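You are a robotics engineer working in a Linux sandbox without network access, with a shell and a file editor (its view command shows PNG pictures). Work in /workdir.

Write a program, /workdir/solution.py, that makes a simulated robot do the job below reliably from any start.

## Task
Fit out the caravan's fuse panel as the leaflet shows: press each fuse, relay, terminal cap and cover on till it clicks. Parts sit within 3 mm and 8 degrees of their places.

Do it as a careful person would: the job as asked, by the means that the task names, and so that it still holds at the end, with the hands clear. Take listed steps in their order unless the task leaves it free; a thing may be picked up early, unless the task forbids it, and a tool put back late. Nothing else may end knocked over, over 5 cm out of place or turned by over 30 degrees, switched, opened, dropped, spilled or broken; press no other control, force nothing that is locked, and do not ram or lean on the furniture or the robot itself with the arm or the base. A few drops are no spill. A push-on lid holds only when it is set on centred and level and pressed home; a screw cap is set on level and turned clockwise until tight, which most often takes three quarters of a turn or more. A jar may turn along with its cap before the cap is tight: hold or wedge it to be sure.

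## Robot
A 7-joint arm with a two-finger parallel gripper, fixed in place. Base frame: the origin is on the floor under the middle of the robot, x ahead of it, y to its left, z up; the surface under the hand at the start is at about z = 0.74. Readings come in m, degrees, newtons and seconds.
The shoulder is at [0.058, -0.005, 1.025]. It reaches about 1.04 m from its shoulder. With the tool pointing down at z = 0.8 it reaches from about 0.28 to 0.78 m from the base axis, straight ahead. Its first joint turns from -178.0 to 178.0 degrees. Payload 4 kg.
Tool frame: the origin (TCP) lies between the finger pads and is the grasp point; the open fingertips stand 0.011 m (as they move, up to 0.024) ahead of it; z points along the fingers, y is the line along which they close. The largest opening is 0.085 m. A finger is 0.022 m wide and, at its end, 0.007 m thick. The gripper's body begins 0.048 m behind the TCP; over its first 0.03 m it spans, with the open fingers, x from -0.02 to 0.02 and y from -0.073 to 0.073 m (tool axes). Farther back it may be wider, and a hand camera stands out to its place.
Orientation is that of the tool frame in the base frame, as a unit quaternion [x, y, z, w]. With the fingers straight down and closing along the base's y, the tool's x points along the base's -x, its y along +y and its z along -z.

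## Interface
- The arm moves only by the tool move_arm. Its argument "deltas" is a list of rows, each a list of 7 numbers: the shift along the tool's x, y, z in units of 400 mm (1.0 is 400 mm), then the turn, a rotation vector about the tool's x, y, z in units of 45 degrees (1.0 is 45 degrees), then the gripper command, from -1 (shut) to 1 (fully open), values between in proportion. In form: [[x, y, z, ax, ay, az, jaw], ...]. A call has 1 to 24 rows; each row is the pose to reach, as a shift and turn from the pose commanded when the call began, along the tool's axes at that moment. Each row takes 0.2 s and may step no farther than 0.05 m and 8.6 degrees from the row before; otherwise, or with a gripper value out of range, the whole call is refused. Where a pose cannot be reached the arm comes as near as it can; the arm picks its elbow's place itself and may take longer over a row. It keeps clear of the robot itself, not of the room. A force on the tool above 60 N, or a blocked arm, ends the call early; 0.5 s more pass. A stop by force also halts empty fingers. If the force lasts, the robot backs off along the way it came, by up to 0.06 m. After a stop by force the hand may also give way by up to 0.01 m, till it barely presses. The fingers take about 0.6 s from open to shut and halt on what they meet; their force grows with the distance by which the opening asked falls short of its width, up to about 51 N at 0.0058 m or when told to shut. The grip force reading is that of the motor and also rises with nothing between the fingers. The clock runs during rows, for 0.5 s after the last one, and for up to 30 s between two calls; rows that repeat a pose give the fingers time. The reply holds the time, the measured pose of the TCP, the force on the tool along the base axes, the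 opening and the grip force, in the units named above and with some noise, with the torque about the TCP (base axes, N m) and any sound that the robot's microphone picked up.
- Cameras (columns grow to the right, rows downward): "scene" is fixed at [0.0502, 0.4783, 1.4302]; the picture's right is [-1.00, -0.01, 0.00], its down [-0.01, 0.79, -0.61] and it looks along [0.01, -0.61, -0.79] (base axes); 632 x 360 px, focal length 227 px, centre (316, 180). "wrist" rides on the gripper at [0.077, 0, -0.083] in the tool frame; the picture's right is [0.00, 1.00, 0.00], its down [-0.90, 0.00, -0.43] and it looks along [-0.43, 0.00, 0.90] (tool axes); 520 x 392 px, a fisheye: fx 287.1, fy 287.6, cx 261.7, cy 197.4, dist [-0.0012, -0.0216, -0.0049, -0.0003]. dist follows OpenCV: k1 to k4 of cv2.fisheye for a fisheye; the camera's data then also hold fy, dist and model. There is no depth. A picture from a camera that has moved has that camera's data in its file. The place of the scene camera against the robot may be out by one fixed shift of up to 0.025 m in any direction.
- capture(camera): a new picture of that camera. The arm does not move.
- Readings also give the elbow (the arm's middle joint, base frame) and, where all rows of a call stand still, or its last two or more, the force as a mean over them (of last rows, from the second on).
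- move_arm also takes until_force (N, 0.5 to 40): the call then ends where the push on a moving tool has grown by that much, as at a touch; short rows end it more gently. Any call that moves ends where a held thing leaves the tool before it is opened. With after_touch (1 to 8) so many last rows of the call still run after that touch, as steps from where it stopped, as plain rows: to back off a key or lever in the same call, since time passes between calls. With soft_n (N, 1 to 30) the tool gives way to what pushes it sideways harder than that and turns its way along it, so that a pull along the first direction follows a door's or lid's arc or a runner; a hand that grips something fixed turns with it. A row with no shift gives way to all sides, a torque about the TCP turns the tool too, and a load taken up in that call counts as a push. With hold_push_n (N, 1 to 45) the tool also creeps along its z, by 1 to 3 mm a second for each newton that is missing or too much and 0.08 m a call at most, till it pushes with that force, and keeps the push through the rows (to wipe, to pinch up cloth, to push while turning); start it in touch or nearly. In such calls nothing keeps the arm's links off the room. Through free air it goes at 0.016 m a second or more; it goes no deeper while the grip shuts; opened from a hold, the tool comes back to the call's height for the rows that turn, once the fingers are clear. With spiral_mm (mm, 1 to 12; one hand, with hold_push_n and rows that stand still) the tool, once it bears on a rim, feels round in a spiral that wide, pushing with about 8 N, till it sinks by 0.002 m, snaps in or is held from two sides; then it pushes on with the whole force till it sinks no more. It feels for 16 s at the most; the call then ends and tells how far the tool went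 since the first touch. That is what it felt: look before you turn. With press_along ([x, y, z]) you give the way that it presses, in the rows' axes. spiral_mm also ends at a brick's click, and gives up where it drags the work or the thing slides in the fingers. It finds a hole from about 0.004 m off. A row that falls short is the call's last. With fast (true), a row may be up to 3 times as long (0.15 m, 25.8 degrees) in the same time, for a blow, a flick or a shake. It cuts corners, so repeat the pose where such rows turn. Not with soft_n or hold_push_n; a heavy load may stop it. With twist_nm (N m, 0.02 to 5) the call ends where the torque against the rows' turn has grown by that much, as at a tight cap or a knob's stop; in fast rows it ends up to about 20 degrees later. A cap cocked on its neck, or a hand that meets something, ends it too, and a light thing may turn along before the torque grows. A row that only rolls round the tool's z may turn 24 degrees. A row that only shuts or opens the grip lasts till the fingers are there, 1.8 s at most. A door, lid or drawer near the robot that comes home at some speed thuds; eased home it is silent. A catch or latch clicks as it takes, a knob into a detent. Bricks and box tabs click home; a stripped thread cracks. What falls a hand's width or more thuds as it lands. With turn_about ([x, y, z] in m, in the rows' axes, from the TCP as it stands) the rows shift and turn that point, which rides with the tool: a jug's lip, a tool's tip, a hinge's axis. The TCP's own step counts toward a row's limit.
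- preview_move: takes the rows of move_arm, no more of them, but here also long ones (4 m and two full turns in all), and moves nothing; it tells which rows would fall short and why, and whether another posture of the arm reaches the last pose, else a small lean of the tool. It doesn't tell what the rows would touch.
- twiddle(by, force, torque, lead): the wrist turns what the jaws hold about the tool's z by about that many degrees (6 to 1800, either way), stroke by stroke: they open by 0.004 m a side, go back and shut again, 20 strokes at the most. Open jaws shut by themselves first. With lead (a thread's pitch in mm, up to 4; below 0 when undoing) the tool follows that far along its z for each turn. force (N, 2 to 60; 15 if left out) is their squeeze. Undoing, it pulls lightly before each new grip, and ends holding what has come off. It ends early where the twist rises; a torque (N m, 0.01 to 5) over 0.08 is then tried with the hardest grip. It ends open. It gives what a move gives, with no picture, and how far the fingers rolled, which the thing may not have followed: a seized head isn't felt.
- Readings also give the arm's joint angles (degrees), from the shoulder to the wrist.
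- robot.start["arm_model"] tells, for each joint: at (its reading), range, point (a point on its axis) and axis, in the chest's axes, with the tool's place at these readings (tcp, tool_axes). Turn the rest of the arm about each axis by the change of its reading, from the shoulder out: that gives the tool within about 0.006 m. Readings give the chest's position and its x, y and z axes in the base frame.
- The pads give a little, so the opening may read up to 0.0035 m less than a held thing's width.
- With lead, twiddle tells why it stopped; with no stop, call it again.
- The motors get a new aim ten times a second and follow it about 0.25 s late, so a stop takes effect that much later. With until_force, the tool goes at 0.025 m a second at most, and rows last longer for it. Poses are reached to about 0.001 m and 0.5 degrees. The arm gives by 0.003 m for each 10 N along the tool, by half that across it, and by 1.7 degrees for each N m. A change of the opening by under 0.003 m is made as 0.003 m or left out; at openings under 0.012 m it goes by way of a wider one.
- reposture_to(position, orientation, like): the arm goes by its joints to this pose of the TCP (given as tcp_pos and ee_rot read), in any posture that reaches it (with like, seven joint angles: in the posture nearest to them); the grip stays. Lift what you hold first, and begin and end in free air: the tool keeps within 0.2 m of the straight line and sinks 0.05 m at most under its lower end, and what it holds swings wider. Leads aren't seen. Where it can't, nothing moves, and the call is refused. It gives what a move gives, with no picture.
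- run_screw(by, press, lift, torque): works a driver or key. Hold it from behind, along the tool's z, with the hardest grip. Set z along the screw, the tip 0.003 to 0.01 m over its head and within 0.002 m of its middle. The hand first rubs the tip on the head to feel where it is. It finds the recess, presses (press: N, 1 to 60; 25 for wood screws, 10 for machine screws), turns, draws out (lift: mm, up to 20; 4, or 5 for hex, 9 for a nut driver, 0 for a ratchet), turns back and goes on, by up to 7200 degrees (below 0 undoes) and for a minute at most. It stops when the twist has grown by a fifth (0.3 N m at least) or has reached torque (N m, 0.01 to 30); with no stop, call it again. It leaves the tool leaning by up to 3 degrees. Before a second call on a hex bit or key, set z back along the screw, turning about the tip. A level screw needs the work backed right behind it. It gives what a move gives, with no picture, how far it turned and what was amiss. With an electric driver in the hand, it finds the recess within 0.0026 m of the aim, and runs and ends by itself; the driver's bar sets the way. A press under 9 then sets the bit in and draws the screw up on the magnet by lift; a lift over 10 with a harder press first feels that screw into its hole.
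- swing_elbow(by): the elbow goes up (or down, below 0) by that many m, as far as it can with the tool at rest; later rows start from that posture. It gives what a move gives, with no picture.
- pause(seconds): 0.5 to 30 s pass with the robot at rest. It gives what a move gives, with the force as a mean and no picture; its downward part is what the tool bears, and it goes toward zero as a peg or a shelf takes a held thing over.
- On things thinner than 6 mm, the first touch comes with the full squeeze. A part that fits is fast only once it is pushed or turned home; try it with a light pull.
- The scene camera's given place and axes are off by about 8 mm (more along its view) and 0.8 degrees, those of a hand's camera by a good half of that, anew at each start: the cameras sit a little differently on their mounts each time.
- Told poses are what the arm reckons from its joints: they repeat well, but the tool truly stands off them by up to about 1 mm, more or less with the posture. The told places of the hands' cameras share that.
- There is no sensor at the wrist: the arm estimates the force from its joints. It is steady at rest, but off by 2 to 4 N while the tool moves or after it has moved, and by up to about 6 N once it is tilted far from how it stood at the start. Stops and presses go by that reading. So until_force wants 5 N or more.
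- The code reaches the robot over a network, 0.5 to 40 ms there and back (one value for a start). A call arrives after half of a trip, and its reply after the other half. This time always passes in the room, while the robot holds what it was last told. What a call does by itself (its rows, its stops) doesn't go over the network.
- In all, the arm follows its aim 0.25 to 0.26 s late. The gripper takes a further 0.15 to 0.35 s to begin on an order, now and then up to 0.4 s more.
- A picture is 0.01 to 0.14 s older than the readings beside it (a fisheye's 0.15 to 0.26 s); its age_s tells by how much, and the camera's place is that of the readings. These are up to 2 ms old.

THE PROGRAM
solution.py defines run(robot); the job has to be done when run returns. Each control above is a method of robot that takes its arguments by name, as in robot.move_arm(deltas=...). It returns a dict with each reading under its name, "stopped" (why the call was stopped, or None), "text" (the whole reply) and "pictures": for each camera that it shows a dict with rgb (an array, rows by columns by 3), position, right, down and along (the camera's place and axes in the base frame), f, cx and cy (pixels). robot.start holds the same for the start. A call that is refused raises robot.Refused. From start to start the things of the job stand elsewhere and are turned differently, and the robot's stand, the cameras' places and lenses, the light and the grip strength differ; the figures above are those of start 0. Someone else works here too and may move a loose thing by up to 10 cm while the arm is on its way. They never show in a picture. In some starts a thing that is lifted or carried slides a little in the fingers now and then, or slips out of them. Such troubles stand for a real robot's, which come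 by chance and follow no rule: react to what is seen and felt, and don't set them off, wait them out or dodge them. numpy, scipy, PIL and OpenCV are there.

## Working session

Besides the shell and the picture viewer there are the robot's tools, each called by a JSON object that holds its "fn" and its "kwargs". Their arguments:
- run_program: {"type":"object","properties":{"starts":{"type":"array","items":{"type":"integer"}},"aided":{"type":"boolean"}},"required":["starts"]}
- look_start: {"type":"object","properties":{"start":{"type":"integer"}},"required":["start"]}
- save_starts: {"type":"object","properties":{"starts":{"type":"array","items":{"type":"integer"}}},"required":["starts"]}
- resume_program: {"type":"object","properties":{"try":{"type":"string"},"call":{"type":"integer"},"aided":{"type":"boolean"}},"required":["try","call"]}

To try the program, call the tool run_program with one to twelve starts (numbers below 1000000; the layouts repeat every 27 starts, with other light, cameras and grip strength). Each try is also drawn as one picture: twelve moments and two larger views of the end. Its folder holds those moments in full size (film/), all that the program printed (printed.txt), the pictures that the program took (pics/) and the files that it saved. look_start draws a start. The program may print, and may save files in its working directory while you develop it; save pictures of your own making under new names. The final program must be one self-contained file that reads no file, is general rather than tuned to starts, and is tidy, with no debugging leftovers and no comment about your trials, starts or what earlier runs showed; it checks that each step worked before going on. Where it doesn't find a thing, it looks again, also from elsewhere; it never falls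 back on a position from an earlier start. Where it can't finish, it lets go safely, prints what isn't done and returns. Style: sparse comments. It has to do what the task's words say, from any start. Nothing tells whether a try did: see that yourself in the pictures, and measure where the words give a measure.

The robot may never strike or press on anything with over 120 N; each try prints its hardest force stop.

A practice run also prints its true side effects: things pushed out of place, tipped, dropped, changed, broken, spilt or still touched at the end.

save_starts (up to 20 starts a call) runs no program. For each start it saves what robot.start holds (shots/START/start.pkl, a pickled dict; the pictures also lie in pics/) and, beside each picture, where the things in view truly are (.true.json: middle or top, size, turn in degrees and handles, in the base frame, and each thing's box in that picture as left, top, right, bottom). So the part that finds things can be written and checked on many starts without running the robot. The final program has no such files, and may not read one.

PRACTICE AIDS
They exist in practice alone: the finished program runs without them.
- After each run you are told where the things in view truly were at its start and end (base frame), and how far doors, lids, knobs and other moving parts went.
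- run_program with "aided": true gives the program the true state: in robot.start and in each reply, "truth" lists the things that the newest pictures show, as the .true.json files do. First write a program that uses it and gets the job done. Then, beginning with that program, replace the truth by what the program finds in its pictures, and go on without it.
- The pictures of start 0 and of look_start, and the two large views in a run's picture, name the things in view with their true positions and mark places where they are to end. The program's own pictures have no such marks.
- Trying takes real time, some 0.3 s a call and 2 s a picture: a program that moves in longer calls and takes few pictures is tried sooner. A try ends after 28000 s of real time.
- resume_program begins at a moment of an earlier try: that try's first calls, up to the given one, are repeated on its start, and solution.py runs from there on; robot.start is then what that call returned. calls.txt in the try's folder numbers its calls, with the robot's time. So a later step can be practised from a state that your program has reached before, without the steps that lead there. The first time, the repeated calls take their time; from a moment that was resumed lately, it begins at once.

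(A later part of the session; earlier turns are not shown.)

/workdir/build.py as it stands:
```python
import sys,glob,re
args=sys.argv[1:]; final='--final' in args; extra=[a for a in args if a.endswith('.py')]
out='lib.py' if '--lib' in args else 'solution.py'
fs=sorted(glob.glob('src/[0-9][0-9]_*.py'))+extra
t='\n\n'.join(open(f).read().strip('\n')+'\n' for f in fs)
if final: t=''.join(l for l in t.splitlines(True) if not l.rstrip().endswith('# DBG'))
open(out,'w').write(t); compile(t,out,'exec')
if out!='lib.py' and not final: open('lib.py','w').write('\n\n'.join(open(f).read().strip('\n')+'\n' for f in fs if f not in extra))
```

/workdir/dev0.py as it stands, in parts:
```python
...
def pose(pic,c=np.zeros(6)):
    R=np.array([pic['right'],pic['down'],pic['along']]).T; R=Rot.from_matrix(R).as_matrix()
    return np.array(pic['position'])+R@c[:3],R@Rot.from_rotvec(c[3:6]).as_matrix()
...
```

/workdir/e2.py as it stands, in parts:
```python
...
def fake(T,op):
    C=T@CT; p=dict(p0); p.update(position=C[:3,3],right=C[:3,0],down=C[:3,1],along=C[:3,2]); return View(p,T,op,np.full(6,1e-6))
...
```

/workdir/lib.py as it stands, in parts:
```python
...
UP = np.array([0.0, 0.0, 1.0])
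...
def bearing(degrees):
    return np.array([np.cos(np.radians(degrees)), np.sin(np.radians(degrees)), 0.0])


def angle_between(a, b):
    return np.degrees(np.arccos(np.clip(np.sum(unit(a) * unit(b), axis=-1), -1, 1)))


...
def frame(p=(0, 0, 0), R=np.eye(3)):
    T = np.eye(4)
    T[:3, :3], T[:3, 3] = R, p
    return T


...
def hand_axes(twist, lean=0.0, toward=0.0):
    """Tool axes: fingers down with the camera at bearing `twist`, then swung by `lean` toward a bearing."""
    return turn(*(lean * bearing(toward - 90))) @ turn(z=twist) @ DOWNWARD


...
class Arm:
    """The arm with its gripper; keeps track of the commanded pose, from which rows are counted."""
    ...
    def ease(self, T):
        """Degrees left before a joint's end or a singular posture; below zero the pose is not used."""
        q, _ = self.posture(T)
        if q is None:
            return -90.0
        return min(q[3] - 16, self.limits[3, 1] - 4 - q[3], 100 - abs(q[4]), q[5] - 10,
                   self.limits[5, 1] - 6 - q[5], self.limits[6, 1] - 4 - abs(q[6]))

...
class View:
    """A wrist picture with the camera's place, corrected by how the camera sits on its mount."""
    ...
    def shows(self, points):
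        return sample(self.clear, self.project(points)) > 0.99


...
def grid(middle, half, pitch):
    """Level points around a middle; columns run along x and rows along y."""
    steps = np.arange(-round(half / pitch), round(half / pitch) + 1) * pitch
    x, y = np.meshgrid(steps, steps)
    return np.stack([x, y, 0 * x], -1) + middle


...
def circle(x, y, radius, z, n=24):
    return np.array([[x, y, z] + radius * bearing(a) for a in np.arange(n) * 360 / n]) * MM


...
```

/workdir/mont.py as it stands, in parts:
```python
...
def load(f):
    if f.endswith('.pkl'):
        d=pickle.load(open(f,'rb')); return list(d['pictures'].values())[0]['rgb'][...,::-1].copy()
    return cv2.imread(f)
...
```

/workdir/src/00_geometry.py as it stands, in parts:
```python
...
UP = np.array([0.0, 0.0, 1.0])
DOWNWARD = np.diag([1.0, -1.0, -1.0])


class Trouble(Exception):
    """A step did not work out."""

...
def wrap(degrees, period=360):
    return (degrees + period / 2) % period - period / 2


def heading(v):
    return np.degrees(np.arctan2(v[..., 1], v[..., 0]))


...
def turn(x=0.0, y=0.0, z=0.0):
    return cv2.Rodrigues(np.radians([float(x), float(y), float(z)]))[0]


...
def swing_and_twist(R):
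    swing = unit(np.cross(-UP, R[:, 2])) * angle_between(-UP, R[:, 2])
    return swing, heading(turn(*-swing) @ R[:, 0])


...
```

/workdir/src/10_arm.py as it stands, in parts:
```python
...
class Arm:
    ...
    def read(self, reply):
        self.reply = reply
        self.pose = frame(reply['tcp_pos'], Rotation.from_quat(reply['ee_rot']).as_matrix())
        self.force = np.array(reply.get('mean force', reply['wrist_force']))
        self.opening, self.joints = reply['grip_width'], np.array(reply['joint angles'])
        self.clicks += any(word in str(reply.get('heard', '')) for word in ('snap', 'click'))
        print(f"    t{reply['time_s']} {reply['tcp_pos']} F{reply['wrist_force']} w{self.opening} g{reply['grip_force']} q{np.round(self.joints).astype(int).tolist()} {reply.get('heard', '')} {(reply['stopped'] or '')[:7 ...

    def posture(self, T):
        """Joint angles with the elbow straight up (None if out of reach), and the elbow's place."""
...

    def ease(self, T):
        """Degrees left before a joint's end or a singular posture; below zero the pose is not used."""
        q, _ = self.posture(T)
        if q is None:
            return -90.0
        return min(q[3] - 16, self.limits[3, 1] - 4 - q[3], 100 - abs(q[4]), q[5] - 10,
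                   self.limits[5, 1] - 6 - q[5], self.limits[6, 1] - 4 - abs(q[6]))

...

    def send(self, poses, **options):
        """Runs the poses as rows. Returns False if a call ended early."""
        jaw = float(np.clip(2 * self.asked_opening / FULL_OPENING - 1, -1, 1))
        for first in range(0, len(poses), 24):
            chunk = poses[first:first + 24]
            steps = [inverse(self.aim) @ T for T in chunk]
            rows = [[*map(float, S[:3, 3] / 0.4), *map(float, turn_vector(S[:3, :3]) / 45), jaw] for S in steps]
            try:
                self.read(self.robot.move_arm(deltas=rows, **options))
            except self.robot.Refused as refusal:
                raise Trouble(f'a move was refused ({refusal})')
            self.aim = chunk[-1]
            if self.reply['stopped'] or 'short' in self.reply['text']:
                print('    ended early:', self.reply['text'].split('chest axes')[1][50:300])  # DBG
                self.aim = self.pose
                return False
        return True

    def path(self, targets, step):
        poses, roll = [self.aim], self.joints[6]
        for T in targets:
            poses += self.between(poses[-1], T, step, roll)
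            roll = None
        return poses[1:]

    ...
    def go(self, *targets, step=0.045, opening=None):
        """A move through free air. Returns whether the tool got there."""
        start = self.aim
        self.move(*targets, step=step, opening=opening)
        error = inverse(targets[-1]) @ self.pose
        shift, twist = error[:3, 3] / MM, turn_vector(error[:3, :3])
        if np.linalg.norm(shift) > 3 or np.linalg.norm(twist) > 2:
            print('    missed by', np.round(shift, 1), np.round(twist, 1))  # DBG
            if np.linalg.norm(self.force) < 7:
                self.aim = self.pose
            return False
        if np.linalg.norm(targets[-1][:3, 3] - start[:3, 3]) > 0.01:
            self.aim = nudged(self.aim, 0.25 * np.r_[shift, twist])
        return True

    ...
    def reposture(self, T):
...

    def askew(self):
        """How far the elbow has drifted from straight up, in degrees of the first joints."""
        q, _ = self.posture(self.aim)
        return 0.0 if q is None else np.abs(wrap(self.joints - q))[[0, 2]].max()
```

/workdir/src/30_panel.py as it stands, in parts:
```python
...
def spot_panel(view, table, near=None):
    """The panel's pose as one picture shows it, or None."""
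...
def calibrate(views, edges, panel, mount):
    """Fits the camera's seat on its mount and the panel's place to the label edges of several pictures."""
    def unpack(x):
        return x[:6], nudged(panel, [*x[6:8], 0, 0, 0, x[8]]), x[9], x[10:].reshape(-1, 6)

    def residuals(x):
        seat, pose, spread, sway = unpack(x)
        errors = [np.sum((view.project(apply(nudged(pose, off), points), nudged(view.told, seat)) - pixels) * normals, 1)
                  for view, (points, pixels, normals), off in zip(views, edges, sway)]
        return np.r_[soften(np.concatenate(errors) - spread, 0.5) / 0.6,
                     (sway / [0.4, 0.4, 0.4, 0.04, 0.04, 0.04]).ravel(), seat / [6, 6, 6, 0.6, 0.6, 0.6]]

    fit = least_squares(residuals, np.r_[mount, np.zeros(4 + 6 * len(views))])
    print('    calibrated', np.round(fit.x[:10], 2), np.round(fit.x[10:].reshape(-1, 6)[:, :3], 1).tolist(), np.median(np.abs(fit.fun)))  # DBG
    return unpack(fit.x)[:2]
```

```bash
cd /workdir && cat > e3.py <<'EOF'
from e2 import *
P=np.load('v/parts_polar.npy')
class R: pass
r=R(); r.start=d; a=Arm(r)
G=grid(np.array([0.55,0,0.743]),0.7,0.005)
def cov(rows,azs,op):
    n=np.zeros(G.shape[:2]); m=np.zeros(len(P)); best=np.zeros(len(P))
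    for (rr,z,lean) in rows:
        for az in azs:
            T=frame(rr*bearing(az)+z*UP,hand_axes(az,lean,az)); v=fake(T,op)
            n+=v.shows(G)&(angle_between(v.eye-G,UP)<55); ok=v.shows(P)&(angle_between(v.eye-P,UP)<55); m+=ok
            dd=np.linalg.norm(v.eye-P,axis=1); best=np.maximum(best,ok*(0.287/dd)**2*(v.eye[2]-0.743)/dd)
        print('ease',round(a.ease(T)),np.round(v.eye,2))
    print(np.bincount(m.astype(int)),np.percentile(best,[0,1,10,50]).round(2))
    im=cv2.applyColorMap((np.minimum(n,5)*50).astype(np.uint8),cv2.COLORMAP_VIRIDIS)
    for p in P: cv2.circle(im,(int((p[0]-0.55+0.7)/0.005),int((p[1]+0.7)/0.005)),1,(0,0,255),-1)
    return cv2.resize(im,None,fx=1.4,fy=1.4,interpolation=cv2.INTER_NEAREST)
ims=[cov([(0.42,0.96,10),(0.62,0.96,28)],(-42,-14,14,42),0.085),cov([(0.42,0.96,10),(0.62,0.96,28)],(-42,-14,14,42),0.0),cov([(0.40,0.96,10),(0.65,0.96,28)],(-44,-22,0,22,44),0.0),cov([(0.40,0.96,15),(0.66,0.96,28)],(-42,-14,14,42),0.0)]
cv2.imwrite('v/a.png',np.hstack(ims))
EOF
python3 e3.py
```

```text
    t0.0 [0.5409, 0.0541, 0.9962] F[0.0, 0.0, 0.0] w0.0851 g0.1 q[-24, 36, -54, 81, 29, 78, 150]  
ease 26 [0.36 0.32 1.06]
ease 18 [0.48 0.43 1.07]
[  0   3 136 133  81  43   4] [0.18 0.36 0.51 0.71]
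ease 26 [0.36 0.32 1.06]
ease 18 [0.48 0.43 1.07]
[  0   3 140 132  76  47   2] [0.18 0.36 0.51 0.7 ]
ease 23 [0.33 0.32 1.06]
ease 21 [0.49 0.47 1.07]
[  0   3  49 148 121  69  10] [0.36 0.4  0.53 0.71]
ease 18 [0.34 0.3  1.06]
ease 21 [0.51 0.46 1.07]
[  1   0 138 129  82  50] [0.   0.28 0.51 0.7 ]
```

View /workdir/v/a.png

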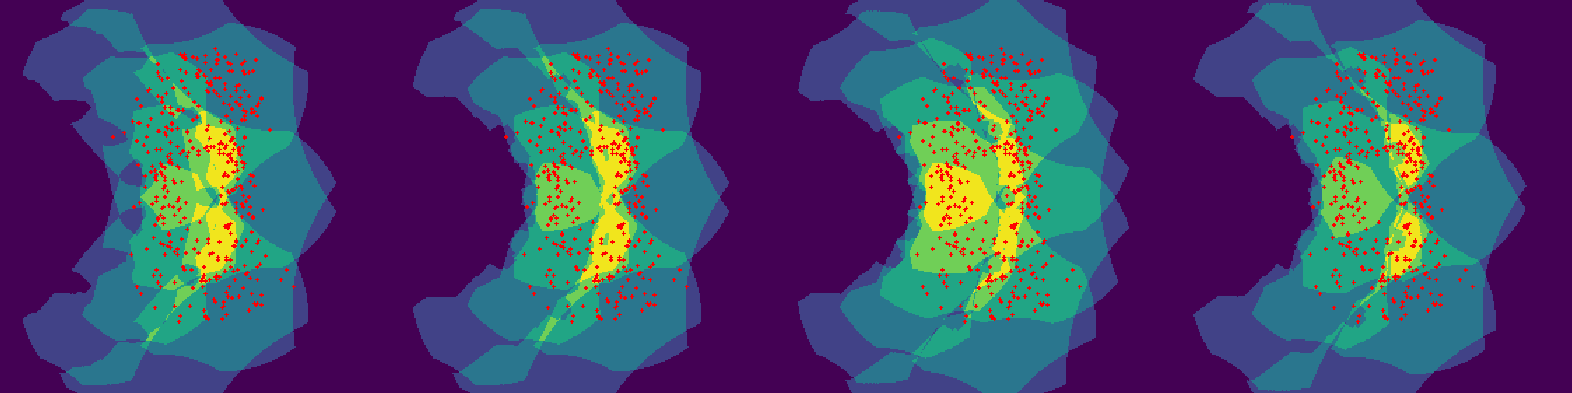

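```bash
cd /workdir && python3 - <<'EOF'
import re
s=open('src/00_geometry.py').read()
s=s.replace('''DOWNWARD = np.diag([1.0, -1.0, -1.0])
''','''DOWNWARD = np.diag([1.0, -1.0, -1.0])
LOG = []  # DBG
def log(*a): LOG.append(' '.join(np.array2string(x, precision=4, suppress_small=True, max_line_width=200) if isinstance(x, np.ndarray) else f'{x:.4g}' if isinstance(x, float) else str(x) for x in a)); (print(LOG[-1]) if __name__ == 'lib' else open('log.txt', 'a').write(LOG[-1] + '\\n'))  # DBG
''')
open('src/00_geometry.py','w').write(s)
s=open('src/10_arm.py').read()
s=s.replace("        print(f\"    t{","        log(f\"    t{").replace("print('    ended early:', self.reply['text'].split('chest axes')[1][50:300])","log('    ended early:', self.reply['text'].split('elbow:')[1].split('chest pos')[0][24:300].replace('\\n', ' '))").replace("print('    missed","log('    missed")
a=s.index('    def ease(');b=s.index('    def send(')
s=s[:a]+'''    def roll(self, T):
        """The hand's twist counted from the camera facing outward, which is the middle of the last joint's range."""
        return wrap(swing_and_twist(T[:3, :3])[1] - heading(T[:3, 3] - self.shoulder))

    def ease(self, T):
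        """Degrees left before a joint's end or a singular posture; below zero the pose is not used."""
        q, _ = self.posture(T)
        if q is None:
            return -90.0
        roll = self.roll(T)
        last_joint = roll + 0.6 * wrap(q[6] - roll)  # the elbow takes over a share of the turn
        return min(q[3] - 16, self.limits[3, 1] - 4 - q[3], 80 - abs(q[4]), q[5] - 10,
                   self.limits[5, 1] - 8 - q[5], 162 - max(abs(roll), abs(last_joint)))

    def between(self, A, B, step):
        """Poses from A to B; the hand rolls the way that keeps the last joint off its ends."""
        (swing_a, twist_a), (swing_b, twist_b) = swing_and_twist(A[:3, :3]), swing_and_twist(B[:3, :3])
        spin = wrap(twist_b - twist_a)
        if abs(spin) > 20:
            spin = self.roll(B) - self.roll(A) + wrap(heading(B[:3, 3] - self.shoulder) - heading(A[:3, 3] - self.shoulder))
        turned = np.linalg.norm([*(swing_b - swing_a), spin]) * (1 + 0.1 * np.linalg.norm(swing_a + swing_b) / 90)
        n = int(np.ceil(max(np.linalg.norm(B[:3, 3] - A[:3, 3]) / step, turned / 8, 1)))
        return [frame(A[:3, 3] + k * (B[:3, 3] - A[:3, 3]),
                      turn(*(swing_a + k * (swing_b - swing_a))) @ hand_axes(twist_a + k * spin))
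                for k in np.arange(1, n + 1) / n]

'''+s[b:]
s=s.replace('''        poses, roll = [self.aim], self.joints[6]
        for T in targets:
            poses += self.between(poses[-1], T, step, roll)
            roll = None
''','''        poses = [self.aim]
        for T in targets:
            poses += self.between(poses[-1], T, step)
''')
a=s.index('    def askew(')
s=s[:a]+'''    def raise_elbow(self):
        """Brings the elbow back up where it has drifted to the side."""
        if abs(self.joints[2]) > 40:
            try:
                self.read(self.robot.swing_elbow(by=0.3))
            except self.robot.Refused:
                pass
'''
open('src/10_arm.py','w').write(s)
s=open('src/30_panel.py').read().replace("    print('    calib","    log('    calib")
open('src/30_panel.py','w').write(s)
EOF
cat > x3.py <<'EOF'
def run(robot):
    a=Arm(robot); D=[]
    def look(tag):
        time.sleep(0.3); d=robot.capture(camera='wrist'); p=d['pictures']['wrist']
        D.append(dict(tag=tag,picture=p,tool=a.pose,opening=a.opening,truth=d.get('truth')))
        return View(p,a.pose,a.opening,np.zeros(6))
    def polar(r,az,z,lean): return frame(r*bearing(az)+z*UP,hand_axes(az,lean,az))
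    pan=spot_panel(View(robot.start['pictures']['wrist'],a.pose,a.opening,np.zeros(6)),0.74)
    az=heading(pan[:3,3]) if pan is not None else 0.6*heading(a.pose[:3,3])
    a.reposture(polar(0.48,az,1.0,15))
    pan=spot_panel(look('first'),0.74)
    az=heading(pan[:3,3]); t=heading(pan[:3,0]); log(pan[:3,3],t)
    for tw,lean,dz,dx in ((t+90,25,0.17,0.0),(t,-25,0.15,0.0),(t,10,0.16,0.0),(t+180,10,0.16,0.0)):
        R=hand_axes(tw,lean,tw); C=np.array([0.077,0,-0.083]); along=R@turn(y=-32+18)@UP
        eye=pan[:3,3]+0.028*UP-along*(dz+0.06)
        a.go(frame(eye-R@C,R)); look('cal')
    for k,d in enumerate((44,22,0,-22,-44)):
        for row in ((0.38,0.96,10),(0.64,0.97,28))[::1 if k%2==0 else -1]:
            a.go(polar(row[0],az+d,row[1],row[2])); look('survey')
    pickle.dump(D,open('survey.pkl','wb'))
EOF
python3 build.py x3.py
```

```text
(no output)
```

{"fn": "run_program", "kwargs": {"starts": [5,7], "aided": true}}

```text
start 5: the program ran to its end; ended at 45 s after 30 calls; force stops 0; side effects: none; picture: runs/015_start5/film.png
truly, at the start (base frame, m): red fuse middle [0.035, -0.611, 0.743], turned -171.0 degrees; orange fuse middle [0.547, -0.19, 0.743], turned 138.0 degrees; blue fuse middle [0.385, -0.309, 0.743], turned 157.0 degrees; red fuse middle [0.461, -0.165, 0.743], turned 83.0 degrees; blue fuse middle [0.635, -0.398, 0.743], turned -28.0 degrees; green fuse middle [0.627, -0.029, 0.743], turned -44.0 degrees; orange fuse middle [0.278, -0.373, 0.743], turned 66.0 degrees; yellow fuse middle [0.438, -0.109, 0.743], turned -106.0 degrees; red fuse middle [0.151, -0.657, 0.743], turned 115.0 degrees; black relay middle [0.326, -0.326, 0.748], turned -166.0 degrees; purple relay middle [0.487, -0.547, 0.748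], turned -61.0 degrees; black relay middle [0.546, -0.498, 0.748], turned -12.0 degrees; red terminal cap middle [0.236, -0.465, 0.751], turned -44.0 degrees; black terminal cap middle [0.254, -0.292, 0.751], turned 153.0 degrees; fuse cover middle [0.646, -0.286, 0.752], turned 28.0 degrees; fuse cover middle [0.819, -0.409, 0.752], turned 39.0 degrees
truly, at the end (base frame, m): red fuse middle [0.035, -0.611, 0.743], turned -171.0 degrees; orange fuse middle [0.547, -0.19, 0.743], turned 138.0 degrees; red fuse middle [0.461, -0.165, 0.743], turned 83.0 degrees; yellow fuse middle [0.347, -0.268, 0.743], turned -166.0 degrees; blue fuse middle [0.635, -0.398, 0.743], turned -28.0 degrees; green fuse middle [0.627, -0.029, 0.743], turned -44.0 degrees; orange fuse middle [0.278, -0.373, 0.743], turned 66.0 degrees; yellow fuse middle [0.438, -0.109, 0.743], turned -106.0 degrees; red fuse middle [0.151, -0.657, 0.743], turned 115.0 degrees; black relay middle [0.326, -0.326, 0.748], turned -166.0 degrees; purple relay middle [0.487, -0.547, 0.748], turned -61.0 degrees; black relay middle [0.546, -0.498, 0.748], turned -12.0 degrees; black terminal cap middle [0.254, -0.292, 0.751], turned 153.0 degrees; fuse cover middle [0.646, -0.286, 0.752], turned 28.0 degrees; fuse cover middle [0.819, -0.409, 0.752], turned 39.0 degrees; fuse holder middle [0.24, -0.573, 0.746], turned -135.0 degrees

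start 7: the program ran to its end; ended at 44 s after 30 calls; force stops 0; side effects: none; picture: runs/015_start7/film.png
truly, at the start (base frame, m): red fuse middle [0.44, -0.164, 0.743], turned 133.0 degrees; orange fuse middle [0.555, 0.137, 0.743], turned 95.0 degrees; blue fuse middle [0.679, -0.082, 0.743], turned -119.0 degrees; red fuse middle [0.766, 0.227, 0.743], turned 86.0 degrees; yellow fuse middle [0.708, -0.184, 0.743], turned 108.0 degrees; blue fuse middle [0.489, -0.544, 0.743], turned 58.0 degrees; green fuse middle [0.649, 0.24, 0.743], turned 134.0 degrees; orange fuse middle [0.695, -0.505, 0.743], turned -157.0 degrees; yellow fuse middle [0.438, 0.059, 0.743], turned -163.0 degrees; red fuse middle [0.378, -0.121, 0.743], turned 91.0 degrees; black relay middle [0.566, -0.582, 0.748], turned -108.0 degrees; purple relay middle [0.635, -0.09, 0.748], turned 81.0 degrees; black relay middle [0.629, -0.212, 0.748], turned -88.0 degrees; red terminal cap middle [0.737, -0.353, 0.751], turned -132.0 degrees; black terminal cap middle [0.369, -0.507, 0.751], turned -21.0 degrees; fuse cover middle [0.648, 0.321, 0.752], turned -32.0 degrees
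truly, at the end (base frame, m): orange fuse middle [0.555, 0.137, 0.743], turned 95.0 degrees; blue fuse middle [0.679, -0.082, 0.743], turned -119.0 degrees; red fuse middle [0.766, 0.227, 0.743], turned 86.0 degrees; yellow fuse middle [0.708, -0.184, 0.743], turned 108.0 degrees; blue fuse middle [0.489, -0.544, 0.743], turned 58.0 degrees; green fuse middle [0.649, 0.24, 0.743], turned 134.0 degrees; orange fuse middle [0.695, -0.505, 0.743], turned -157.0 degrees; yellow fuse middle [0.438, 0.059, 0.743], turned -163.0 degrees; black relay middle [0.566, -0.582, 0.748], turned -108.0 degrees; purple relay middle [0.635, -0.09, 0.748], turned 81.0 degrees; black relay middle [0.629, -0.212, 0.748], turned -88.0 degrees; red terminal cap middle [0.737, -0.353, 0.751], turned -132.0 degrees; black terminal cap middle [0.369, -0.507, 0.751], turned -21.0 degrees; fuse cover middle [0.648, 0.321, 0.752], turned -32.0 degrees; fuse cover middle [0.668, 0.086, 0.752], turned -96.0 degrees; fuse holder middle [0.525, -0.335, 0.746], turned -90.0 degrees
```

```bash
cd /workdir; ls runs | tail -3; cat runs/*_start7/log.txt | cut -c1-150; cat runs/*_start5/log.txt | cut -c1-150 | head -8; ls -la --time-style=full-iso runs/*_start[57]/survey.pkl
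```

```text
014_start0
015_start5
015_start7
    t0.0 [0.463, -0.0354, 1.0523] F[0.0, 0.0, 0.0] w0.0852 g0.0 q[122, -44, 82, 91, 43, 94, 141]  
    t8.5 [0.4778, -0.043, 0.9997] F[0.3, -2.1, 0.4] w0.0852 g0.0 q[-5, 8, 2, 109, 0, 48, 1]  
[ 0.5466 -0.0482  0.74  ] -90
    t10.8 [0.4679, -0.0485, 0.8855] F[-0.3, -1.6, -1.2] w0.0852 g0.1 q[-16, 16, -7, 132, -12, 8, 21]  
    t14.3 [0.5468, -0.076, 0.8889] F[0.2, -2.0, -1.8] w0.0852 g0.0 q[-17, 40, 11, 85, -32, 71, -49]  
    t16.4 [0.547, -0.0019, 0.8927] F[0.6, -0.3, 0.8] w0.0852 g0.2 q[22, 35, 26, 92, -6, 56, -87]  
    t21.8 [0.5463, -0.0943, 0.8924] F[0.3, -1.3, 0.9] w0.0852 g0.0 q[-35, 39, -30, 87, 10, 60, 95]  
    t24.9 [0.2946, 0.2385, 0.9606] F[1.4, -0.6, -0.8] w0.0852 g0.0 q[31, 4, -17, 121, 4, 46, -11]  
    t27.1 [0.4976, 0.4031, 0.9694] F[-0.3, -2.9, -0.4] w0.0852 g0.0 q[36, 26, -12, 95, 15, 32, -16]  
    t29.2 [0.6127, 0.1871, 0.9698] F[-0.6, -1.6, -0.5] w0.0852 g0.0 q[13, 24, -8, 98, 8, 30, -8]  
    t31.4 [0.3622, 0.1106, 0.9597] F[-0.1, -1.1, 0.2] w0.0852 g0.1 q[10, 2, -11, 124, 2, 45, -5]  
    t33.3 [0.3787, -0.0334, 0.96] F[0.0, -2.6, 1.0] w0.0852 g0.0 q[-4, 1, 3, 124, 0, 45, 2]  
    t35.5 [0.638, -0.0556, 0.969] F[0.1, -1.8, 0.8] w0.0852 g0.1 q[-4, 24, 2, 98, -3, 30, 4]  
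    t37.6 [0.5701, -0.2912, 0.9703] F[0.2, -1.3, 0.2] w0.0852 g0.0 q[-26, 24, 7, 97, -10, 31, 12]  
    t39.8 [0.3382, -0.1721, 0.9606] F[0.5, -2.0, -0.5] w0.0852 g0.0 q[-24, 2, 9, 123, -2, 45, 7]  
    t41.6 [0.2488, -0.2869, 0.9601] F[0.6, -0.9, 0.5] w0.0852 g0.1 q[-38, 4, 22, 121, -5, 45, 14]  
    t43.8 [0.4197, -0.4847, 0.97] F[0.0, -1.2, 0.2] w0.0852 g0.1 q[-43, 27, 17, 94, -20, 34, 22]  
    t0.0 [0.1577, -0.439, 1.0086] F[0.0, 0.0, 0.0] w0.0853 g0.0 q[-77, 21, 1, 87, 0, 72, -102]  
    t6.8 [0.3556, -0.3222, 0.9998] F[0.4, -1.7, -1.7] w0.0853 g0.0 q[-51, 10, -3, 106, -2, 49, 7]  
[ 0.46   -0.3896  0.74  ] -135
    t9.1 [0.4041, -0.3338, 0.886] F[1.4, -0.8, 0.8] w0.0853 g0.0 q[-44, 22, 0, 120, 2, 13, -2]  
    t12.5 [0.4406, -0.4089, 0.8894] F[2.0, 0.4, -0.3] w0.0853 g0.0 q[-56, 46, 8, 72, -31, 73, -61]  
    t15.1 [0.4918, -0.3579, 0.8924] F[0.5, 0.3, -0.8] w0.0853 g0.1 q[-22, 44, 25, 74, -8, 66, -92]  
    t21.3 [0.4283, -0.4218, 0.8927] F[1.9, -0.4, -1.5] w0.0853 g0.1 q[-69, 46, -29, 73, 11, 66, 88]  
    t24.4 [0.3782, 0.0254, 0.9588] F[0.9, 1.5, -0.6] w0.0853 g0.0 q[-20, 2, -26, 123, 2, 45, -3]  
-rw-r--r-- 1 agent agent 9216399 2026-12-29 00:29:57.903054072 +0000 runs/015_start5/survey.pkl
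-rw-r--r-- 1 agent agent 9216539 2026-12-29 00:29:57.403054054 +0000 runs/015_start7/survey.pkl
```

```bash
cd /workdir && cat > sv.py <<'EOF'
import sys,pickle,cv2,numpy as np
D=pickle.load(open(sys.argv[1],'rb')); n=int(sys.argv[2]); sc=float(sys.argv[3]); idx=[int(i) for i in sys.argv[4].split(',')] if len(sys.argv)>4 else range(len(D))
ims=[]
for i in idx:
    im=cv2.resize(D[i]['picture']['rgb'][...,::-1].copy(),None,fx=sc,fy=sc,interpolation=cv2.INTER_CUBIC if sc>=1 else cv2.INTER_AREA); cv2.putText(im,f"{i} {D[i]['tag']}",(3,14),0,0.5,(0,255,0),1); ims.append(im)
while len(ims)%n: ims.append(ims[0]*0)
cv2.imwrite('v/a.png',np.vstack([np.hstack(ims[r:r+n]) for r in range(0,len(ims),n)]))
EOF
python3 sv.py runs/015_start5/survey.pkl 4 0.9 1,2,3,4,5,6,7,8,9,10,11,12,13,14
```

```text
(no output)
```

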